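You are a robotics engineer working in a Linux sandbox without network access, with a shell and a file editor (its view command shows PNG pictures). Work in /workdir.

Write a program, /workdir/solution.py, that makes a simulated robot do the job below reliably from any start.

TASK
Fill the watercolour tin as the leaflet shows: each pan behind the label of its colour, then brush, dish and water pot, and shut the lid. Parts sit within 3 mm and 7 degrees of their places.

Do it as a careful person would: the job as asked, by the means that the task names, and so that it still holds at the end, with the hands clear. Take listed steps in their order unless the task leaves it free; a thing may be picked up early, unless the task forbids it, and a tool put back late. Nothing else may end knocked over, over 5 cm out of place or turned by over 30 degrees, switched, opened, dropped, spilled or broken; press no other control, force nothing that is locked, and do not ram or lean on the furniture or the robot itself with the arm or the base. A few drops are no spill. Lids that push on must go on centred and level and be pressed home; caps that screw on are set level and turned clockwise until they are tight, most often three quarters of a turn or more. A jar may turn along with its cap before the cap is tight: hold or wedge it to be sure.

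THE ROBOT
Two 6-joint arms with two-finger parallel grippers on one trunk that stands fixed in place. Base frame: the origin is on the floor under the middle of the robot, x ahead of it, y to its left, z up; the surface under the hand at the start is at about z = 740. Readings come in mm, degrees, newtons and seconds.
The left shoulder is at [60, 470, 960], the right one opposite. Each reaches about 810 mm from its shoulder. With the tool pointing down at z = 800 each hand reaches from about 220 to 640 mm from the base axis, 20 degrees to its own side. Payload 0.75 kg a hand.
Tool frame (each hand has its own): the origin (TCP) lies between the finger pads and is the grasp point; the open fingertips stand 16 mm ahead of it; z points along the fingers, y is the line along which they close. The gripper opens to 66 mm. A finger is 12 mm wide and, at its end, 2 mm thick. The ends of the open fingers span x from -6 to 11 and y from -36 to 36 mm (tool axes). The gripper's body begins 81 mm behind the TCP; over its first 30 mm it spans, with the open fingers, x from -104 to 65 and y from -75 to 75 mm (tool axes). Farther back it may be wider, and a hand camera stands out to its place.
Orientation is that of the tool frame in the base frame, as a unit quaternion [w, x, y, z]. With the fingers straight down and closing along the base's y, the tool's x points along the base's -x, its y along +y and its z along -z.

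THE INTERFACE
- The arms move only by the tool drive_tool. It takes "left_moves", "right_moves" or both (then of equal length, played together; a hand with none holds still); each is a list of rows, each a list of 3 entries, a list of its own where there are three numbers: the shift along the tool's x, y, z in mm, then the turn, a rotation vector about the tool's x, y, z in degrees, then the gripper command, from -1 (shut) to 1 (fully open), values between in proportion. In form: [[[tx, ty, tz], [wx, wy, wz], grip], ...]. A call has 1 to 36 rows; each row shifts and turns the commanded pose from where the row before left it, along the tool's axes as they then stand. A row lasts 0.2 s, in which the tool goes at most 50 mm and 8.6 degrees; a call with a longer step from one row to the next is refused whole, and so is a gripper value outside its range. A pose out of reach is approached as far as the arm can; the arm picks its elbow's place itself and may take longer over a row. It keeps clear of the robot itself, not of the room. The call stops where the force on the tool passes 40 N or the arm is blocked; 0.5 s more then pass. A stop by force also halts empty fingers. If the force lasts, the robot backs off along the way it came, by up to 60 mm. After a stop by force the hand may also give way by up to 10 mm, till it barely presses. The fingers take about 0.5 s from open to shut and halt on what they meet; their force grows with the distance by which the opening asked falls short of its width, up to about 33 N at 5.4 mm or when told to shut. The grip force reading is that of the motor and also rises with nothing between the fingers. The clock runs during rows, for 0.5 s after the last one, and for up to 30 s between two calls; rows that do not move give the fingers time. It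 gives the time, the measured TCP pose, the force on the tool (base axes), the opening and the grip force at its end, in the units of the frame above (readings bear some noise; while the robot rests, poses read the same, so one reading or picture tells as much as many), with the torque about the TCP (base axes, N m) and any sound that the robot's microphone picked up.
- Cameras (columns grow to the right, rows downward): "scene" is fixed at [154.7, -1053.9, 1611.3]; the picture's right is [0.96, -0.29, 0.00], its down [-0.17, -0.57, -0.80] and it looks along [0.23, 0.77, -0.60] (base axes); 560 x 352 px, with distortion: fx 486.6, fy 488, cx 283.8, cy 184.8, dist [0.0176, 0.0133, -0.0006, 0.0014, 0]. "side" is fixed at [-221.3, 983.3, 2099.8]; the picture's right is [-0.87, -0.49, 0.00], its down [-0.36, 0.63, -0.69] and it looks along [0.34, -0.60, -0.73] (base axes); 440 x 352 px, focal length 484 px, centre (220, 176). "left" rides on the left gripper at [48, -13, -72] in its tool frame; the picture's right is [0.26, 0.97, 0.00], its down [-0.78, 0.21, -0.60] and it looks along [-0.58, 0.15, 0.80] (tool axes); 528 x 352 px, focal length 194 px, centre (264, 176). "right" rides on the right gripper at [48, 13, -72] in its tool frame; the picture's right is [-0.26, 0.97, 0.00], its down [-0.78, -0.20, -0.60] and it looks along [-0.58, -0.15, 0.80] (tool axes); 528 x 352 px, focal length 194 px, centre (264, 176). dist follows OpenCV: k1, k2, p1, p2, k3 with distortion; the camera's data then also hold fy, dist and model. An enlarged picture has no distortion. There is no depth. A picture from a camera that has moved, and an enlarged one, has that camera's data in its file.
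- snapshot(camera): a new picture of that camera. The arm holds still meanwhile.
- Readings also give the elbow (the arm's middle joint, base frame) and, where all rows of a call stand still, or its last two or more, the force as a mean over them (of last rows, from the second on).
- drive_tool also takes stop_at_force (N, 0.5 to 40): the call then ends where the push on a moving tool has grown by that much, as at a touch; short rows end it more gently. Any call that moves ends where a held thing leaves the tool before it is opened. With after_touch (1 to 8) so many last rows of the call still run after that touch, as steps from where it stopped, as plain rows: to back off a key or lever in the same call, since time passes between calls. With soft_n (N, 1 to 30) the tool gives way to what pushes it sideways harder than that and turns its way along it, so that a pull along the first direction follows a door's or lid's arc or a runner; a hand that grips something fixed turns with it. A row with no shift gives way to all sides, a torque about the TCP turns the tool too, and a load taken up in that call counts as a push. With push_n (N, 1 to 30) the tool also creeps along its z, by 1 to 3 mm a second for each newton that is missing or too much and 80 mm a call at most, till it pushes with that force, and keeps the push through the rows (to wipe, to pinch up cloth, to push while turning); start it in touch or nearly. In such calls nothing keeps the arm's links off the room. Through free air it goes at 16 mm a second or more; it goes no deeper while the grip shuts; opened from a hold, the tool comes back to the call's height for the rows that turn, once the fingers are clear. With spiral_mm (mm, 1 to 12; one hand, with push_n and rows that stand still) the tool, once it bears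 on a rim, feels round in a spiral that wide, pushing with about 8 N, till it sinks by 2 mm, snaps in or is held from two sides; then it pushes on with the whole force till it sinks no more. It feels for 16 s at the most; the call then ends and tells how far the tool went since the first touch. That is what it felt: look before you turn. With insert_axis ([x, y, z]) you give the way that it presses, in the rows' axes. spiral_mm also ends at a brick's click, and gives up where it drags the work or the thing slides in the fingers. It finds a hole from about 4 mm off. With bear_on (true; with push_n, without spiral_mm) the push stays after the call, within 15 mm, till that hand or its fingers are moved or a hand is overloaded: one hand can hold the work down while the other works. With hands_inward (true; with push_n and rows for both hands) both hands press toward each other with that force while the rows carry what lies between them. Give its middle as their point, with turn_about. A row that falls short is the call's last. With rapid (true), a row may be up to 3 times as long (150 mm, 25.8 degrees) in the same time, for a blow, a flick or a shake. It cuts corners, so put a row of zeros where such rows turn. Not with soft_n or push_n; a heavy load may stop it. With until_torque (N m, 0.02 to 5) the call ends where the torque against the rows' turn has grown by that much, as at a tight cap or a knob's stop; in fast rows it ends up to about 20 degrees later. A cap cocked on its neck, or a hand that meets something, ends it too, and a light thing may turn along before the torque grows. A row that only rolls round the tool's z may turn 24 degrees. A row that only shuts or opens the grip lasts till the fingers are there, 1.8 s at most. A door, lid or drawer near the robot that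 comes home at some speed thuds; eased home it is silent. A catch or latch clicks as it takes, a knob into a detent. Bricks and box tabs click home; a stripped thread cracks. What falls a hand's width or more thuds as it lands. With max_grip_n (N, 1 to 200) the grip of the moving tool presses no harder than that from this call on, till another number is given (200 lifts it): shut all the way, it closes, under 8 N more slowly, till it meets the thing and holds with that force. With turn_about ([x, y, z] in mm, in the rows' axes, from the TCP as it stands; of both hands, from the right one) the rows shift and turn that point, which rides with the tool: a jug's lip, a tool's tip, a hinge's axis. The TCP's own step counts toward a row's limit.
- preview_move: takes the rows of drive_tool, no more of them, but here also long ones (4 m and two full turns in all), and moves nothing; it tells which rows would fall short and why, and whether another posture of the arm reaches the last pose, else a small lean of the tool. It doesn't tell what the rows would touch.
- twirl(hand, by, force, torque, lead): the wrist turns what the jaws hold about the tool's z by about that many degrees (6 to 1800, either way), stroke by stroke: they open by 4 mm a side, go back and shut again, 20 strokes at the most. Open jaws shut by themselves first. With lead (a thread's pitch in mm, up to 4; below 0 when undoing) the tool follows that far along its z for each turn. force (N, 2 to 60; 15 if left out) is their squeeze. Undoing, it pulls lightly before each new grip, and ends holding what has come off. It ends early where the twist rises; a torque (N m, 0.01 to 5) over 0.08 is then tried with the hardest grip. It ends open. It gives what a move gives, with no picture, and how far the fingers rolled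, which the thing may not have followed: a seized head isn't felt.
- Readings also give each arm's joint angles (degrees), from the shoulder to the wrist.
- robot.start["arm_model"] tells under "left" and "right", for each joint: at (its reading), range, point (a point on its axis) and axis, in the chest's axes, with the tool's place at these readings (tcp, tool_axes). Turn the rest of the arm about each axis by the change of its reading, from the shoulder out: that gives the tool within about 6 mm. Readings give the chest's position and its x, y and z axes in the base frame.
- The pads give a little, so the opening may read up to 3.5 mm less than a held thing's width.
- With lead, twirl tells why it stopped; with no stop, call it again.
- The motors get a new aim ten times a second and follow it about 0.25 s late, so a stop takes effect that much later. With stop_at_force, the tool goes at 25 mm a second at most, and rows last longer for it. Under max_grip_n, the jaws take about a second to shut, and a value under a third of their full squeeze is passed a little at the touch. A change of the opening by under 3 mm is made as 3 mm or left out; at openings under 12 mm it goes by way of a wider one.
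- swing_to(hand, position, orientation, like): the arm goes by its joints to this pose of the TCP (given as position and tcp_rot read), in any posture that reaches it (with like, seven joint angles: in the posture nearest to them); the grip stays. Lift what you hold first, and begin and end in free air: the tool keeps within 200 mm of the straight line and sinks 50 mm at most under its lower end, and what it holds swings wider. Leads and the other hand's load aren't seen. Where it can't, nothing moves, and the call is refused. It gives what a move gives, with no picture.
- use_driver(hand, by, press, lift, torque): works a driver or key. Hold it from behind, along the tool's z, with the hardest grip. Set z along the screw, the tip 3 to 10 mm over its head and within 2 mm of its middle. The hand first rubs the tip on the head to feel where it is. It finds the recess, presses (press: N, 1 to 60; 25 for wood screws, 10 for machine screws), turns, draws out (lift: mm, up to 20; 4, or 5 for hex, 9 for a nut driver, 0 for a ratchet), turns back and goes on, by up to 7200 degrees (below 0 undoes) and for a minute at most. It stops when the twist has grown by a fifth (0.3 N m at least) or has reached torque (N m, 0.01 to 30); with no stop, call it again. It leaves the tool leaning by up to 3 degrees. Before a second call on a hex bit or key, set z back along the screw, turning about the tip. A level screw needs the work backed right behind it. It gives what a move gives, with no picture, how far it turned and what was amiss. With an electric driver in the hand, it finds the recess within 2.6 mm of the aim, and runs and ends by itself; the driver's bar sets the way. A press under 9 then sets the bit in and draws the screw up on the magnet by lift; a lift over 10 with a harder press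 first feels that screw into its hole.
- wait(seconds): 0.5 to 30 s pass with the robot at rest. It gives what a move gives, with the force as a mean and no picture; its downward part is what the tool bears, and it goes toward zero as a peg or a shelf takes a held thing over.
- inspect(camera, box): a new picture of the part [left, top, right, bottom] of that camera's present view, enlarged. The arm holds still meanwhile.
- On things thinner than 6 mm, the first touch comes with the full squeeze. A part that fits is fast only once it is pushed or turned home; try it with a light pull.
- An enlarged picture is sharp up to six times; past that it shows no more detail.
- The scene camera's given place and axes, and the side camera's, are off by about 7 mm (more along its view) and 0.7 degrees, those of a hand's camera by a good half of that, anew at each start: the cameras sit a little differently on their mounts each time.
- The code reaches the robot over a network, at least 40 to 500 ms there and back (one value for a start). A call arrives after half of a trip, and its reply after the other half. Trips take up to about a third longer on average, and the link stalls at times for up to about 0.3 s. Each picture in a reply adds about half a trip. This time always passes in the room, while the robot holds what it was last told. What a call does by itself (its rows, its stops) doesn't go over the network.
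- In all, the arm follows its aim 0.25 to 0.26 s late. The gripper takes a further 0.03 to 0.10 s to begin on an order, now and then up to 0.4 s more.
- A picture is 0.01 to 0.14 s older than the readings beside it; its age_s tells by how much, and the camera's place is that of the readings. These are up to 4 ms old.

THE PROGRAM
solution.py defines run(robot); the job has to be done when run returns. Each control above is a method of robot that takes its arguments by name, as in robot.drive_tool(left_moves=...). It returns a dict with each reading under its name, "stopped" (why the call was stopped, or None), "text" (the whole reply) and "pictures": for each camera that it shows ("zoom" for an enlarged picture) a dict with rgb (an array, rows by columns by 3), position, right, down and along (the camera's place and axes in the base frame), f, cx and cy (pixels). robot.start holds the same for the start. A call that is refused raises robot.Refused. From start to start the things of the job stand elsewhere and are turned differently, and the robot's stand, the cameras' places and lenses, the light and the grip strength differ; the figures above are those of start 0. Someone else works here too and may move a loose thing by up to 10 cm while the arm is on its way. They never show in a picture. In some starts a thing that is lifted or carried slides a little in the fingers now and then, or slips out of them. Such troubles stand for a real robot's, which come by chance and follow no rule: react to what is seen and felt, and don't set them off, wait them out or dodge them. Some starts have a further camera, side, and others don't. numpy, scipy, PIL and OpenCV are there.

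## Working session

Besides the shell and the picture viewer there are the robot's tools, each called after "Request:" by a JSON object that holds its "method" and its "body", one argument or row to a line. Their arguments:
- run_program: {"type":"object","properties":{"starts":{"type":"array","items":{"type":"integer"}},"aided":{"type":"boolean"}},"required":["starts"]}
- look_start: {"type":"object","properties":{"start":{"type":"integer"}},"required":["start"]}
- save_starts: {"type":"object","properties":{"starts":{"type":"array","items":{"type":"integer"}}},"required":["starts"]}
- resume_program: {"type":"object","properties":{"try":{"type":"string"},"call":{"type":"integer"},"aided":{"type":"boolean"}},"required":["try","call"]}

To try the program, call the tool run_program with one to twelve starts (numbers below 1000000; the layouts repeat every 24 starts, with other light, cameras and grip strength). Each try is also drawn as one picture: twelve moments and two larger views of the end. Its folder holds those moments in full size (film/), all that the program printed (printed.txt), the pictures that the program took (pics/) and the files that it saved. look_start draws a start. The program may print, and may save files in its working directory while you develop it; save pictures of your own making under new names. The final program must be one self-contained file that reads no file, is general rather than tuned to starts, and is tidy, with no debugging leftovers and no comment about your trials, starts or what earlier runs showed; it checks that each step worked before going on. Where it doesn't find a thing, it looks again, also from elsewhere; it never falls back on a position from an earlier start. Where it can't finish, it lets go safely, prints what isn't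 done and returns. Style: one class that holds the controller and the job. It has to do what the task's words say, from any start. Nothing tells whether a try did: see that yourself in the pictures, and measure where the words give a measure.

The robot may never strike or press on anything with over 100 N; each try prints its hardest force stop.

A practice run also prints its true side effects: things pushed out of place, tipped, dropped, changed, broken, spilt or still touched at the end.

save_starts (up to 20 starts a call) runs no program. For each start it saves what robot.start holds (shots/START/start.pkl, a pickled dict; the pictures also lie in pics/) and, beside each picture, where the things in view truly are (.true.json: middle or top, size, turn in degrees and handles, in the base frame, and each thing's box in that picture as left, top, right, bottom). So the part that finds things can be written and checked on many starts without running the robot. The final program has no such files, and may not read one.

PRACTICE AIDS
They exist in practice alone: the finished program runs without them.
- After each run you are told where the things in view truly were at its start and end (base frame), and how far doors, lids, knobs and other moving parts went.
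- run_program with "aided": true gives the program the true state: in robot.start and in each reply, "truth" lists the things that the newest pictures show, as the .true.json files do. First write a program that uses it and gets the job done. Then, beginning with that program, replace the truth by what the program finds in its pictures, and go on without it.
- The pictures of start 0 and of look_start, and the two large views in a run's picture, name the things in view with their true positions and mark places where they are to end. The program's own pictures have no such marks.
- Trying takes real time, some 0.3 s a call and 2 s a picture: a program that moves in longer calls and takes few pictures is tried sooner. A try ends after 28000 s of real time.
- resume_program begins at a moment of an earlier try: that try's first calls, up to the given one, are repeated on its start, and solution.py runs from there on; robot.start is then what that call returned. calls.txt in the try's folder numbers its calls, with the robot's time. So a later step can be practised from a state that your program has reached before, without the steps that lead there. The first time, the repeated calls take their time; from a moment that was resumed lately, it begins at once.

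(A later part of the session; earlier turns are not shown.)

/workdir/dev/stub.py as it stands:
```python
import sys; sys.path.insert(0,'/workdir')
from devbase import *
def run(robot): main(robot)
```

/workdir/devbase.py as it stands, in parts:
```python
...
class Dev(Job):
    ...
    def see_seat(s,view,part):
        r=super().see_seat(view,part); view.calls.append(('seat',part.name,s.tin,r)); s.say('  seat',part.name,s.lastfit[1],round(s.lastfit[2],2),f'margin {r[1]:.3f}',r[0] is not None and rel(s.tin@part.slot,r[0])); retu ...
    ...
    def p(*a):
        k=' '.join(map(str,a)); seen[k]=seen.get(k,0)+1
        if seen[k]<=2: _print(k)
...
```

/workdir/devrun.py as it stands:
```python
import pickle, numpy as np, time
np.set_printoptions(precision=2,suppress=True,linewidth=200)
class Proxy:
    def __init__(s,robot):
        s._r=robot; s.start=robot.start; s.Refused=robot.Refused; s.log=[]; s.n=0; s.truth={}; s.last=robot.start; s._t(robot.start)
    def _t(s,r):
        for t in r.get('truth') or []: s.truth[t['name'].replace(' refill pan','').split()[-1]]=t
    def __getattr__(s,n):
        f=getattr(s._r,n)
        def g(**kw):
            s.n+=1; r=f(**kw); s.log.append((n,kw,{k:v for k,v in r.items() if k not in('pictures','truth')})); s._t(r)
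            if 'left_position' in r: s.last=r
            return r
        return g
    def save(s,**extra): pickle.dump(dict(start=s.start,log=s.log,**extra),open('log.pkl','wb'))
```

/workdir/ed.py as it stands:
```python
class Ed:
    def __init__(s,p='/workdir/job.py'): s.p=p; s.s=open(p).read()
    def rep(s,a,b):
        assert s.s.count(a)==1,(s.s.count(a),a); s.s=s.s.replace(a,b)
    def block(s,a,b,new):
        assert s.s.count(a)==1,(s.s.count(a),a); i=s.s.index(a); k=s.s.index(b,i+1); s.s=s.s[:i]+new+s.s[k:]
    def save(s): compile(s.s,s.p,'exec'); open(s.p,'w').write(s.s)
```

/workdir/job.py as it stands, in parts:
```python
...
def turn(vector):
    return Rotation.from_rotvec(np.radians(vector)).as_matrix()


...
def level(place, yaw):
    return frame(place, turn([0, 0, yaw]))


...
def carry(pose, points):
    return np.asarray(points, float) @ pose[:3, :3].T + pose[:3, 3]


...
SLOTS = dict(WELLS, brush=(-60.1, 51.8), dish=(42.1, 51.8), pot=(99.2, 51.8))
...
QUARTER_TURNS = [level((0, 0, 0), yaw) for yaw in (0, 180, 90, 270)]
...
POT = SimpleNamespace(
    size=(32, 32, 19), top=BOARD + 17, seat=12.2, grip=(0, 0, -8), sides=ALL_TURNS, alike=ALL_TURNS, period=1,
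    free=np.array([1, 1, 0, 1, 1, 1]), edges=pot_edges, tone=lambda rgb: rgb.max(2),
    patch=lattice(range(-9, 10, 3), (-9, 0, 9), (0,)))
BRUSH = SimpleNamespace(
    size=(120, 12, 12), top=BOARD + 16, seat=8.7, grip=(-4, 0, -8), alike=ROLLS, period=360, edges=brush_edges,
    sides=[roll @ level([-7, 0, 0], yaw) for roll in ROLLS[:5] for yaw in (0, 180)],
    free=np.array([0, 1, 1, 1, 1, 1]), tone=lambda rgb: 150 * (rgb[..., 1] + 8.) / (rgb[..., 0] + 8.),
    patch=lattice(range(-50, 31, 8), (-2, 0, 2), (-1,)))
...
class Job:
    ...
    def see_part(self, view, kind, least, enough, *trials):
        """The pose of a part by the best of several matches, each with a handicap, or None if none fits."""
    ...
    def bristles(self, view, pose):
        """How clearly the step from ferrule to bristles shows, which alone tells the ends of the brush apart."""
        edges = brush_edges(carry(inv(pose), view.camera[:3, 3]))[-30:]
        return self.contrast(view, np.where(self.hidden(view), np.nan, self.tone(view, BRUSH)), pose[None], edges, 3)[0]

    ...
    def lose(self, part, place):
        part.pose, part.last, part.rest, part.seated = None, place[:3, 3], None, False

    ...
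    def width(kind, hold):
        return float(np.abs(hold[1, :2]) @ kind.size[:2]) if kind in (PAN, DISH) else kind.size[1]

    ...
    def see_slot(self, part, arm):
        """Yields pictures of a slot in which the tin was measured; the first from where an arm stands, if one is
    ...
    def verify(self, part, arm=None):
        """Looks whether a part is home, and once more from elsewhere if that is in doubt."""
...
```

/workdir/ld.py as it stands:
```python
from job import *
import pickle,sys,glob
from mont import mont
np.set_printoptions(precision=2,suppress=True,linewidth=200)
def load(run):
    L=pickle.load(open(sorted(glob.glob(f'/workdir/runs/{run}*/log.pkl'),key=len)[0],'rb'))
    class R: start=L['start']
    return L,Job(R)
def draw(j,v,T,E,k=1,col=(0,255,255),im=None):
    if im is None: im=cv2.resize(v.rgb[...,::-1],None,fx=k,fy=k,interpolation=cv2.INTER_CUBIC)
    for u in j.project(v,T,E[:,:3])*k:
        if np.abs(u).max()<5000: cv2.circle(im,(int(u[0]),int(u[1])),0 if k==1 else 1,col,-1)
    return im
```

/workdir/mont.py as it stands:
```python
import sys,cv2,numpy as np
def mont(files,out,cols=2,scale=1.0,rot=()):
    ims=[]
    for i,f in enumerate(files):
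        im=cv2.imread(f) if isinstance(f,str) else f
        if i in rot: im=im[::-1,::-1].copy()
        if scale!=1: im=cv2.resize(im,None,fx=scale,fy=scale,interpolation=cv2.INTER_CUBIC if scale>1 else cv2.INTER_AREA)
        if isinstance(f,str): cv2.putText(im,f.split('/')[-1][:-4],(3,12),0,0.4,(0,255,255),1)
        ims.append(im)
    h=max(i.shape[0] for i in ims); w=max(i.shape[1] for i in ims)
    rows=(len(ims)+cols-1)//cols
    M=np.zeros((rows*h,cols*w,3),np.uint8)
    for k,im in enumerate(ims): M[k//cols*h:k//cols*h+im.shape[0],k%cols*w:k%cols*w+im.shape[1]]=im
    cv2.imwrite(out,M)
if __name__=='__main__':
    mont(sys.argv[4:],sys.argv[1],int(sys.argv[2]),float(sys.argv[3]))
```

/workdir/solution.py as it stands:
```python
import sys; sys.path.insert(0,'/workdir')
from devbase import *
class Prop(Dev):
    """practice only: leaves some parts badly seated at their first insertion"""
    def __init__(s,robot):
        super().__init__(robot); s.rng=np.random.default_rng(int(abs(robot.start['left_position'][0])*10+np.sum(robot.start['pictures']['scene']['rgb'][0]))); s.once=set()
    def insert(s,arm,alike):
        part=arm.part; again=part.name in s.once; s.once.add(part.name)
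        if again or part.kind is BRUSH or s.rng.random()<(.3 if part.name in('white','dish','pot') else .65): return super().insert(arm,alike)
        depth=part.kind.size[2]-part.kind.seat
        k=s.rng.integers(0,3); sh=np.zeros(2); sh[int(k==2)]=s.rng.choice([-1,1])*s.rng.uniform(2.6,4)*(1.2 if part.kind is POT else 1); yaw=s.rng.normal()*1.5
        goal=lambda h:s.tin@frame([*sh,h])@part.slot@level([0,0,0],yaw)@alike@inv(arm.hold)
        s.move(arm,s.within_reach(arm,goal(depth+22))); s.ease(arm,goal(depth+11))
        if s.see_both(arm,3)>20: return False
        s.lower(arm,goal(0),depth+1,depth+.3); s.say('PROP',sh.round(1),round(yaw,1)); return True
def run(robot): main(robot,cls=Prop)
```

```bash
cd /workdir && grep -m1 -B70 'TROUBLE it does not go' runs/047_start130/trace.txt | grep -v 'see_hold\|ease' | cut -c1-220; echo; grep -B9 'TROUBLE the fingers' runs/047_start126/trace.txt | cut -c1-200; echo;  grep -B6 'TROUBLE it is not where' runs/047_start1{26,31,32,34}/trace.txt | cut -c15-200
```

```text
[358 v112 637s] PROP [ 0.  -3.9] 0.3
[361 v112 643s]   LETGO calls 3 rose 36.9 at [-0.3 -4.8  6.8] tilt 25
[362 v113 643s]   tin see_slot OK 355 0.95 0.32 [1.1 1.  0.6] [ 0.2 -0.2  0.1] z750.1 tilt0.1
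[362 v113 643s]   seat red 100 0.78 margin -0.144 [ 0.1 -2.3  2.7] [-13.9  -0.2   0.1]
[365 v114 653s]   tin see_slot OK 419 0.92 0.34 [-0.1 -0.3  0.2] [-0.2  0.  -0.3] z750.3 tilt0.2
[365 v114 653s]   seat red 114 0.89 margin 0.013 [-0.5 -0.3  0.2] [-0.   0.1 -0. ]
[365 v114 653s]  NOT HOME red [-0.5 -0.3  0.2] [-0.   0.1 -0. ] TRUE [461.0, -13.0, 754.0] tilt 16 off [-0.4 -3.4] dyaw 0.0 tin [511.0, -9.0] -85.0
[365 v114 653s] INSTALL red
[367 v115 657s]   tin see_slot OK 417 0.93 0.33 [0.1 0.4 0.4] [ 0.1 -0.   0. ] z750.6 tilt0.1
[367 v115 657s]   seat red 117 0.91 margin -0.046 [-0.1 -2.3  2.9] [-14.4  -0.1  -0. ]
[369 v116 661s]   tin see_slot OK 419 0.92 0.33 [-0.6  0.  -0.1] [-0.   0.   0.1] z750.5 tilt0.2
[369 v116 661s]   seat red 117 0.91 margin 0.008 [-0.6 -0.4  0.1] [-0.1  0.1 -0.3]
[369 v116 661s]  NOT HOME red [-0.6 -0.4  0.1] [-0.1  0.1 -0.3] TRUE [461.0, -13.0, 754.0] tilt 16 off [-0.4 -3.4] dyaw 0.0 tin [511.0, -9.0] -85.0
[369 v116 661s]  plan 0 21.6 ('right', 15, 0) 35.00000000000001 0.2s
[371 v117 665s]   part confirm 88 0.69 0.34 [ 1.  -1.1  5.8] [0.  0.  0.3] z764.2
[373 v118 669s]   part confirm 98 0.77 0.3 [ 0.8  0.2 -0.1] [-0.  0. -0.] z764.1
[376 v118 675s]   lower -0.8 last 0 (0.7 0.5 -0.8|2)
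[382 v121 681s]   tin see_both OK 221 0.97 0.36 [0.4 0.2 0.2] [ 0.1 -0.2 -0.1] z750.7 tilt0.1
[386 v123 687s]   tin see_both OK 207 0.86 0.32 [ 0.  -0.1 -0.2] [-0.1 -0.  -0.1] z750.5 tilt0.1
[392 v123 696s]   lower 7.8 last -3.5 (1.3 1.6 1.9|2) (0.8 1.0 1.4|3) (0.8 0.8 2.4|5) (0.7 0.4 2.6|4) (1.0 1.1 4.9|7)
[396 v125 701s]   tin see_both OK 211 0.9 0.32 [ 0.3  0.3 -0.1] [ 0.  -0.  -0.1] z750.4 tilt0.2
[401 v125 709s]   lower 7.9 last -3.5 (0.2 1.7 0.1|3) (-0.3 -1.5 -2.3|2) (0.5 -1.1 2.2|4) (1.3 1.0 4.5|6)
[405 v127 713s]   tin see_both OK 217 0.9 0.32 [-1.1  0.2  0. ] [-0.  0. -0.] z750.5 tilt0.1
[411 v127 722s]   lower 7.2 last -3.5 (0.9 -0.2 -0.3|1) (-0.7 -0.4 -1.0|2) (1.0 1.5 2.3|2) (1.1 1.5 2.6|7) (1.1 1.7 4.9|8)
[415 v129 727s]   tin see_both OK 212 0.92 0.32 [-1.   0.7  1.6] [ 0.2 -0.   0. ] z752.0 tilt0.1
[422 v129 737s]   lower 5.1 last -3.5 (-1.1 -0.7 -0.8|1) (-2.6 -0.9 -2.4|2) (-1.3 -0.5 -1.1|2) (0.5 0.5 1.2|2) (0.8 0.9 2.0|6) (1.5 1.9 4.5|4)
[426 v131 742s]   tin see_both OK 217 0.92 0.33 [-0.5  0.8 -1.7] [-0.1  0.  -0. ] z750.4 tilt0.1
[435 v131 755s]   lower 6.0 last -3.5 (-0.5 0.3 -0.2|1) (2.3 0.9 -0.3|2) (0.8 0.6 -1.1|-3) (0.0 0.2 1.4|1) (0.2 1.1 1.2|2) (-0.3 0.7 0.1|2) (0.0 1.0 2.5|4) (1.0 2.5 4.8|5)
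[439 v133 760s]   tin see_both OK 209 0.9 0.32 [-0.3  0.5 -0. ] [ 0.  -0.  -0.1] z750.3 tilt0.1
[447 v133 771s]   lower 4.4 last -3.5 (-0.4 -1.3 0.0|1) (0.1 0.1 0.3|2) (0.6 1.3 0.4|3) (0.7 1.1 2.7|3) (1.5 1.3 2.4|4) (1.5 2.2 3.2|10) (1.6 2.3 5.8|10)
[448 v133 773s] TROUBLE it does not go into its slot 27.0

[151 v53 288s]   seat teal 128 1.0 margin -0.104 [ 0.6 -2.7  2.8] [-14.7  -0.1   0.2]
[151 v53 288s]  NOT HOME teal [ 0.6 -2.7  2.8] [-14.7  -0.1   0.2] TRUE [493.0, 51.0, 754.0] tilt 17 off [ 0.8 -4.4] dyaw 0.0 tin [486.0, 1.0] -105.0
[151 v53 288s]  plan 0 114.2 ('left', 25, -90) 54.00000000000001 0.1s
[151 v53 288s]  plan 27 114.2 ('left', 25, -90) 54.00000000000001 0.1s
[153 v54 292s]   part confirm 120 0.94 0.34 [-0.7  0.1 -0.2] [-1.   0.   0.1] z760.5
[154 v54 296s]   ease take z770.3 [-0.2 -0.9  4. ] [-4.2, 4.5, -1.1] 
[155 v55 296s]   part confirm 126 0.98 0.31 [-0.4 -0.2 -0. ] [-0.2  0.1  0. ] z760.5
[156 v55 299s]   ease take z755.3 [ 1.2 -3.5  8. ] [-6.8, 6.2, 2.6] 
[160 v55 305s]   lower 3.8 last 0 (-1.7 -0.9 -1.2|-2) (-0.6 -1.5 2.3|4) (-0.6 -1.7 4.5|6)
[160 v55 305s] TROUBLE the fingers did not get down beside it 53.9
--
[166 v57 315s]   seat teal 127 0.99 margin -0.092 [ 0.8 -2.4  2.3] [-14.5   0.2   0.3]
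[166 v57 315s]  NOT HOME teal [ 0.8 -2.4  2.3] [-14.5   0.2   0.3] TRUE [494.0, 51.0, 754.0] tilt 17 off [ 0.5 -3.4] dyaw 0.0 tin [486.0, 1.0] -105.0
[166 v57 315s]  plan 0 113.7 ('left', 25, -90) 54.00000000000001 0.0s
[166 v57 315s]  plan 27 115.8 ('left', 25, -90) 54.00000000000001 0.1s
[168 v58 319s]   part confirm 123 0.96 0.34 [-1.   0.1  0.3] [-1.2 -0.1  0. ] z760.4
[169 v58 323s]   ease take z770.2 [-0.  -0.7 -1.3] [7.8, -8.5, -0.3] 
[170 v59 323s]   part confirm 118 0.92 0.28 [-0.2 -0.4  0.2] [-0.1  0.   0.1] z760.7
[171 v59 327s]   ease take z755.5 [ 1.3 -2.   5.4] [-10.3, 10.1, 0.9] 
[175 v59 331s]   lower 3.5 last 0 (0.1 -0.4 0.8|4) (-0.2 -1.2 3.2|8) (0.2 -1.6 5.7|8)
[175 v59 331s] TROUBLE the fingers did not get down beside it 53.9
--
[181 v61 342s]   seat teal 128 1.0 margin -0.095 [ 0.5 -2.6  2.8] [-14.7  -0.1  -0. ]
[181 v61 342s]  NOT HOME teal [ 0.5 -2.6  2.8] [-14.7  -0.1  -0. ] TRUE [494.0, 51.0, 754.0] tilt 17 off [ 0.5 -3.4] dyaw 0.0 tin [486.0, 1.0] -105.0
[181 v61 342s]  plan 0 128.8 ('left', 25, -90) 54.00000000000001 0.1s
[181 v61 342s]  plan 27 125.9 ('left', 25, -90) 54.00000000000001 0.0s
[183 v62 346s]   part confirm 124 0.97 0.34 [-0.7  0.2 -0.3] [-1.   0.1  0.1] z760.3
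[184 v62 350s]   ease take z770.1 [-0.3 -1.2 -0.1] [-5.5, 5.3, -0.6] 
[185 v63 350s]   part confirm 121 0.95 0.28 [-0.1  0.1  0.4] [ 0.  -0.1  0.1] z760.6
[186 v63 353s]   ease take z755.4 [ 0.2 -1.3  4.4] [3.3, -3.5, 0.7] 
[189 v63 357s]   lower 3.8 last 0 (0.6 -1.0 2.2|4) (0.8 -1.6 4.4|6)
[189 v63 357s] TROUBLE the fingers did not get down beside it 53.9

126/trace.txt-[709 v212 1243s]  HOME dish [0.2 0.8 0.1] [0.  0.1 0.3] TRUE [527.0, -53.0, 751.0] tilt 0 off [-0.  -0.2] dyaw 0.0 tin [488.0, 1.0] -105.0
126/trace.txt-[709 v212 1243s] INSTALL pot
126/trace.txt-[709 v212 1243s]  plan 0 12.2 ('right', 8, -150) 44 0.3s
126/trace.txt-[711 v213 1248s]   part confirm 15 0.16 0.03 [ 8.8 -2.5  1.7] [-0. -0. -0.] z767.7
126/trace.txt-[711 v213 1248s]   part confirm 20 0.21 0.03 [6.7 6.9 0.2] [0. 0. 0.] z759.2
126/trace.txt-[711 v213 1248s]   part confirm 19 0.2 0.03 [ 8.4 -1.   1.2] [-0.2  0.1 -0. ] z767.2
126/trace.txt:[711 v213 1248s] TROUBLE it is not where it was 43.8

131/trace.txt-[152 v49 238s]   part confirm 127 0.99 0.39 [ 0.1  0.1 -0.6] [ 0.   0.  -0.1] z753.4
131/trace.txt-[152 v49 238s] INSTALL brown
131/trace.txt-[152 v49 238s]  plan 0 1.8 ('right', 0, 180) 40.0 0.1s
131/trace.txt-[155 v50 247s]   part confirm 12 0.09 0.16 [-0.8 -0.  -0.1] [ 0.   0.  -0.1] z753.2
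131/trace.txt-[155 v50 247s]   part confirm 12 0.09 0.16 [-1.2 -0.  -0. ] [ 0.   0.  -0.1] z754.0
131/trace.txt-[155 v50 247s]   part confirm 10 0.08 0.13 [ 1.8 -2.   0.3] [ 0.2 -0.2 -1.1] z753.6
131/trace.txt:[155 v50 247s] TROUBLE it is not where it was 40.0

132/trace.txt-[98 v33 181s] INSTALL green
132/trace.txt-[98 v33 181s]  plan 0 45.0 ('right', 25, 0) 40.00000000000001 0.2s
132/trace.txt-[98 v33 181s]  plan 18 45.0 ('right', 25, 0) 40.00000000000001 0.2s
132/trace.txt-[101 v34 192s]   part confirm 35 0.27 0.12 [-1.9 19.1  3.4] [ 0. -0.  5.] z764.4
132/trace.txt-[101 v34 192s]   part confirm 11 0.09 0.13 [-6.  21.9  0.8] [ 0.   0.  -2.1] z754.8
132/trace.txt-[101 v34 192s]   part confirm 40 0.31 0.13 [-2.1 19.   3.4] [ 1.4 -1.2  4.6] z764.4
132/trace.txt:[101 v34 192s] TROUBLE it is not where it was 39.9

134/trace.txt-[166 v53 321s]   part confirm 126 0.98 0.4 [-0.3 -0.3  0.1] [ 0.   0.  -0.1] z754.1
134/trace.txt-[166 v53 321s] INSTALL brown
134/trace.txt-[166 v53 321s]  plan 0 23.1 ('right', 15, 180) 40.0 0.3s
134/trace.txt-[169 v54 332s]   part confirm 41 0.32 0.13 [  0.9 -24.3   3.7] [-0. -0. -0.] z757.8
134/trace.txt-[169 v54 332s]   part confirm 42 0.33 0.13 [ 13.1 -25.4   1. ] [-0.  -0.  -0.1] z755.0
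134/trace.txt-[169 v54 332s]   part confirm 43 0.34 0.13 [ 16.7 -23.1   6.2] [-1.8  1.2 -0.3] z760.3
134/trace.txt:[169 v54 332s] TROUBLE it is not where it was 39.8
134/trace.txt-[171 v54 336s] INSTALL brown
134/trace.txt-[174 v55 345s] scan brown:429,-14,102/13 yellow:423,216,90/8 orange:547,221,90/14 red:361,214,90/9 pink:484,219,90/9 purple:345,-305,93/6 white:421,303,90/5 brush:532,-252,
134/trace.txt-[174 v55 345s]  plan 0 23.3 ('right', 15, 180) 35.0 0.1s
134/trace.txt-[177 v56 359s]   part confirm 43 0.34 0.26 [-10.4  -4.4   1.6] [-0.  -0.  -1.4] z762.6
134/trace.txt-[177 v56 359s]   part confirm 53 0.41 0.19 [-7.7 -4.6  0.1] [-0.  -0.  -1.3] z754.1
134/trace.txt-[177 v56 359s]   part confirm 63 0.49 0.28 [-12.5  -4.4   4.3] [-0.6 -0.5 -1.4] z765.3
134/trace.txt:[177 v56 359s] TROUBLE it is not where it was 34.8
```

```bash
cd /workdir && cat > mkseat2.py <<'E'
from ld import *
D=pickle.load(open('seat.pkl','rb')); D=[d for k,d in enumerate(D) if d['z']>1.5 or d['kind']!='PAN' or d['name']=='white' or k%3==0]
for d in sorted(glob.glob('runs/047_start*')):
    L=pickle.load(open(d+'/log.pkl','rb'))
    for i,v in enumerate(L['views']):
        c=[c for c in v.calls if c[0]=='seat']
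        if not c: continue
        name,tin=c[0][1:3]; t=v.truth.get(name); T=v.truth['tin']
        off=carry(inv(level(T['centre'][:2]+[0],T['yaw'])),t['centre'])[:2]-SLOTS[name]; z=t['centre'][2]-(753 if name=='pot' else 751)
        D.append(dict(run=d[5:],i=i,name=name,kind=name.upper() if name in('pot','dish') else 'PAN',z=z,tilt=t['tilt'],off=off,tin=tin,
            view=SimpleNamespace(rgb=v.rgb,f=v.f,centre=v.centre,hand=v.hand,camera=v.camera,opening=v.opening,white=v.white)))
pickle.dump(D,open('seat.pkl','wb')); print(len(D))
E
python3 mkseat2.py
cat > seat4.py <<'E'
from ld import *
import devbase,time
from multiprocessing import Pool
D=pickle.load(open('seat.pkl','rb'))
L,j=load('045_start126'); del L
P={p.name:p for p in j.parts}
def one(k):
    d=D[k]; j.tin=d['tin']; return j.see_seat(d['view'],P[d['name']])
if __name__=='__main__':
    with Pool(2) as Q: R=Q.map(one,range(len(D)),4)
    for kind in ('PAN','WHITE','DISH','POT'):
        for bad in (0,1):
            A=[(d,r) for d,r in zip(D,R) if (d['z']>1.5)==bad and (d['kind'] if d['name']!='white' else 'WHITE')==kind]
            S=np.array([r[1] for d,r in A if r[0] is not None])
            print(kind,bad,len(A),'seen',len(S),'margin',np.percentile(S,[0,1,5,25,50,75,95,99,100]).round(3))
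    for k,(d,r) in enumerate(zip(D,R)):
        if r[0] is not None and (d['z']<1.5 and r[1]<-.006 or d['z']>1.5 and r[1]>-.025): print(k,d['run'],d['i'],d['name'],d['z'],d['tilt'],d['off'].round(1),round(r[1],3))
E
python3 seat4.py
python3 - <<'E'
from ed import Ed
e=Ed()
e.rep("slope = turn([0, -np.degrees(depth / self.width(kind, side @ QUARTER_TURNS[2])), 0])","slope = turn([0, -np.degrees(depth / (self.width(kind, side @ QUARTER_TURNS[2]) - 3)), 0])")
e.rep("[.7, .7, 1.5, 1, 1, .5]","[1, 1, 1.5, 1.3, 1.3, .5]")
e.save()
E
python3 seat4.py
```

```text
881
PAN 0 395 seen 351 margin [-0.01  0.    0.01  0.03  0.04  0.07  0.1   0.11  0.13]
PAN 1 185 seen 185 margin [-0.24 -0.2  -0.17 -0.14 -0.11 -0.07 -0.04 -0.02  0.01]
WHITE 0 71 seen 71 margin [-0.   -0.    0.01  0.02  0.03  0.05  0.07  0.08  0.09]
WHITE 1 37 seen 37 margin [-0.17 -0.17 -0.14 -0.12 -0.1  -0.09 -0.06 -0.05 -0.04]
DISH 0 72 seen 71 margin [0.   0.01 0.01 0.03 0.05 0.07 0.12 0.14 0.14]
DISH 1 31 seen 28 margin [-0.18 -0.17 -0.15 -0.1  -0.09 -0.07 -0.04 -0.03 -0.03]
POT 0 75 seen 75 margin [0.01 0.02 0.03 0.05 0.06 0.07 0.09 0.1  0.11]
POT 1 15 seen 12 margin [-0.13 -0.12 -0.1  -0.06 -0.06 -0.03  0.03  0.03  0.04]
450 046_start133 185 pot 6.0 0 [ -6.1 -10.1] 0.035
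590 047_start130 114 red 3.0 16 [-0.4 -3.4] 0.013
592 047_start130 116 red 3.0 16 [-0.4 -3.4] 0.008
641 047_start131 165 pot 3.0 13 [-3.1  0.9] 0.019
645 047_start131 169 pot 3.0 13 [-3.1  0.9] 0.003
PAN 0 395 seen 351 margin [-0.01 -0.    0.01  0.02  0.04  0.06  0.09  0.11  0.16]
PAN 1 185 seen 185 margin [-0.26 -0.21 -0.18 -0.14 -0.11 -0.08 -0.04 -0.03 -0.03]
WHITE 0 71 seen 71 margin [-0.01 -0.    0.01  0.02  0.03  0.04  0.07  0.08  0.08]
WHITE 1 37 seen 37 margin [-0.17 -0.17 -0.14 -0.12 -0.11 -0.09 -0.06 -0.05 -0.04]
DISH 0 72 seen 71 margin [0.   0.   0.01 0.03 0.04 0.06 0.12 0.14 0.14]
DISH 1 31 seen 28 margin [-0.18 -0.17 -0.15 -0.1  -0.08 -0.07 -0.04 -0.03 -0.03]
POT 0 75 seen 74 margin [0.01 0.02 0.03 0.04 0.05 0.07 0.08 0.1  0.1 ]
POT 1 15 seen 12 margin [-0.13 -0.12 -0.1  -0.07 -0.05 -0.04  0.03  0.03  0.04]
450 046_start133 185 pot 6.0 0 [ -6.1 -10.1] 0.035
641 047_start131 165 pot 3.0 13 [-3.1  0.9] 0.018
645 047_start131 169 pot 3.0 13 [-3.1  0.9] 0.0
```

```bash
cd /workdir && python3 - <<'E'
from ed import Ed
e=Ed()
e.rep("+ .04 * (kind is POT)","+ .025 * (kind is POT)")
e.rep("np.array(spread), 1000, .004)","np.array(spread), int(1000 * max(spread)), .004)")
e.block('''    def verify(self, part, arm=None):''','''    @staticmethod
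    def in_groove''','''    def verify(self, part, arm=None):
        """Looks whether a part is home, and once more from elsewhere if that is in doubt."""
        length, margins, part.seated, part.rest = 2.3 if part.seated else 1.8, [], False, None
        for view in self.see_slot(part, arm):
            if part.kind is BRUSH:
                part.pose = self.see_part(view, BRUSH, .58, 1, (0, self.tin @ part.slot, [4, 4, 2, 6, 2, 2.5]))
                if part.pose is not None and self.bristles(view, part.pose) > .1:
                    part.rest = inv(self.tin) @ part.pose
                    part.seated = self.in_groove(part, length)
                    return
                continue
            pose, margin = self.see_seat(view, part)
            if pose is not None:
                if not margins or abs(margin) > abs(margins[0]):
                    part.rest = inv(self.tin) @ pose
                margins.append(margin)
                part.pose, part.seated = self.tin @ part.rest, sum(margins) > (-.025 if margins[1:] else .01)
                if part.seated or margins[1:]:
                    return
        self.lose(part, self.tin @ part.slot)

''')
e.save()
E
awk 'length>120' job.py; python3 seat4.py; cp job.py dev/job_v10.py; cp dev/stub.py solution.py
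```

```text
PAN 0 395 seen 351 margin [-0.01 -0.    0.01  0.02  0.04  0.06  0.09  0.11  0.13]
PAN 1 185 seen 185 margin [-0.26 -0.21 -0.18 -0.14 -0.11 -0.08 -0.04 -0.03 -0.03]
WHITE 0 71 seen 71 margin [-0.   -0.    0.01  0.02  0.03  0.04  0.07  0.08  0.08]
WHITE 1 37 seen 37 margin [-0.17 -0.17 -0.14 -0.12 -0.11 -0.1  -0.06 -0.05 -0.04]
DISH 0 72 seen 71 margin [0.   0.   0.01 0.03 0.04 0.06 0.12 0.14 0.14]
DISH 1 31 seen 28 margin [-0.18 -0.18 -0.15 -0.1  -0.08 -0.07 -0.04 -0.03 -0.03]
POT 0 75 seen 75 margin [-0.01  0.    0.01  0.03  0.04  0.05  0.07  0.09  0.09]
POT 1 15 seen 15 margin [-0.14 -0.14 -0.12 -0.08 -0.07 -0.05 -0.01  0.    0.  ]
396 046_start131 159 pot 0.0 0 [-1.1  0.6] -0.006
498 046_start144 175 pot 4.0 14 [-0.   4.3] -0.02
641 047_start131 165 pot 3.0 13 [-3.1  0.9] 0.003
645 047_start131 169 pot 3.0 13 [-3.1  0.9] -0.015
```

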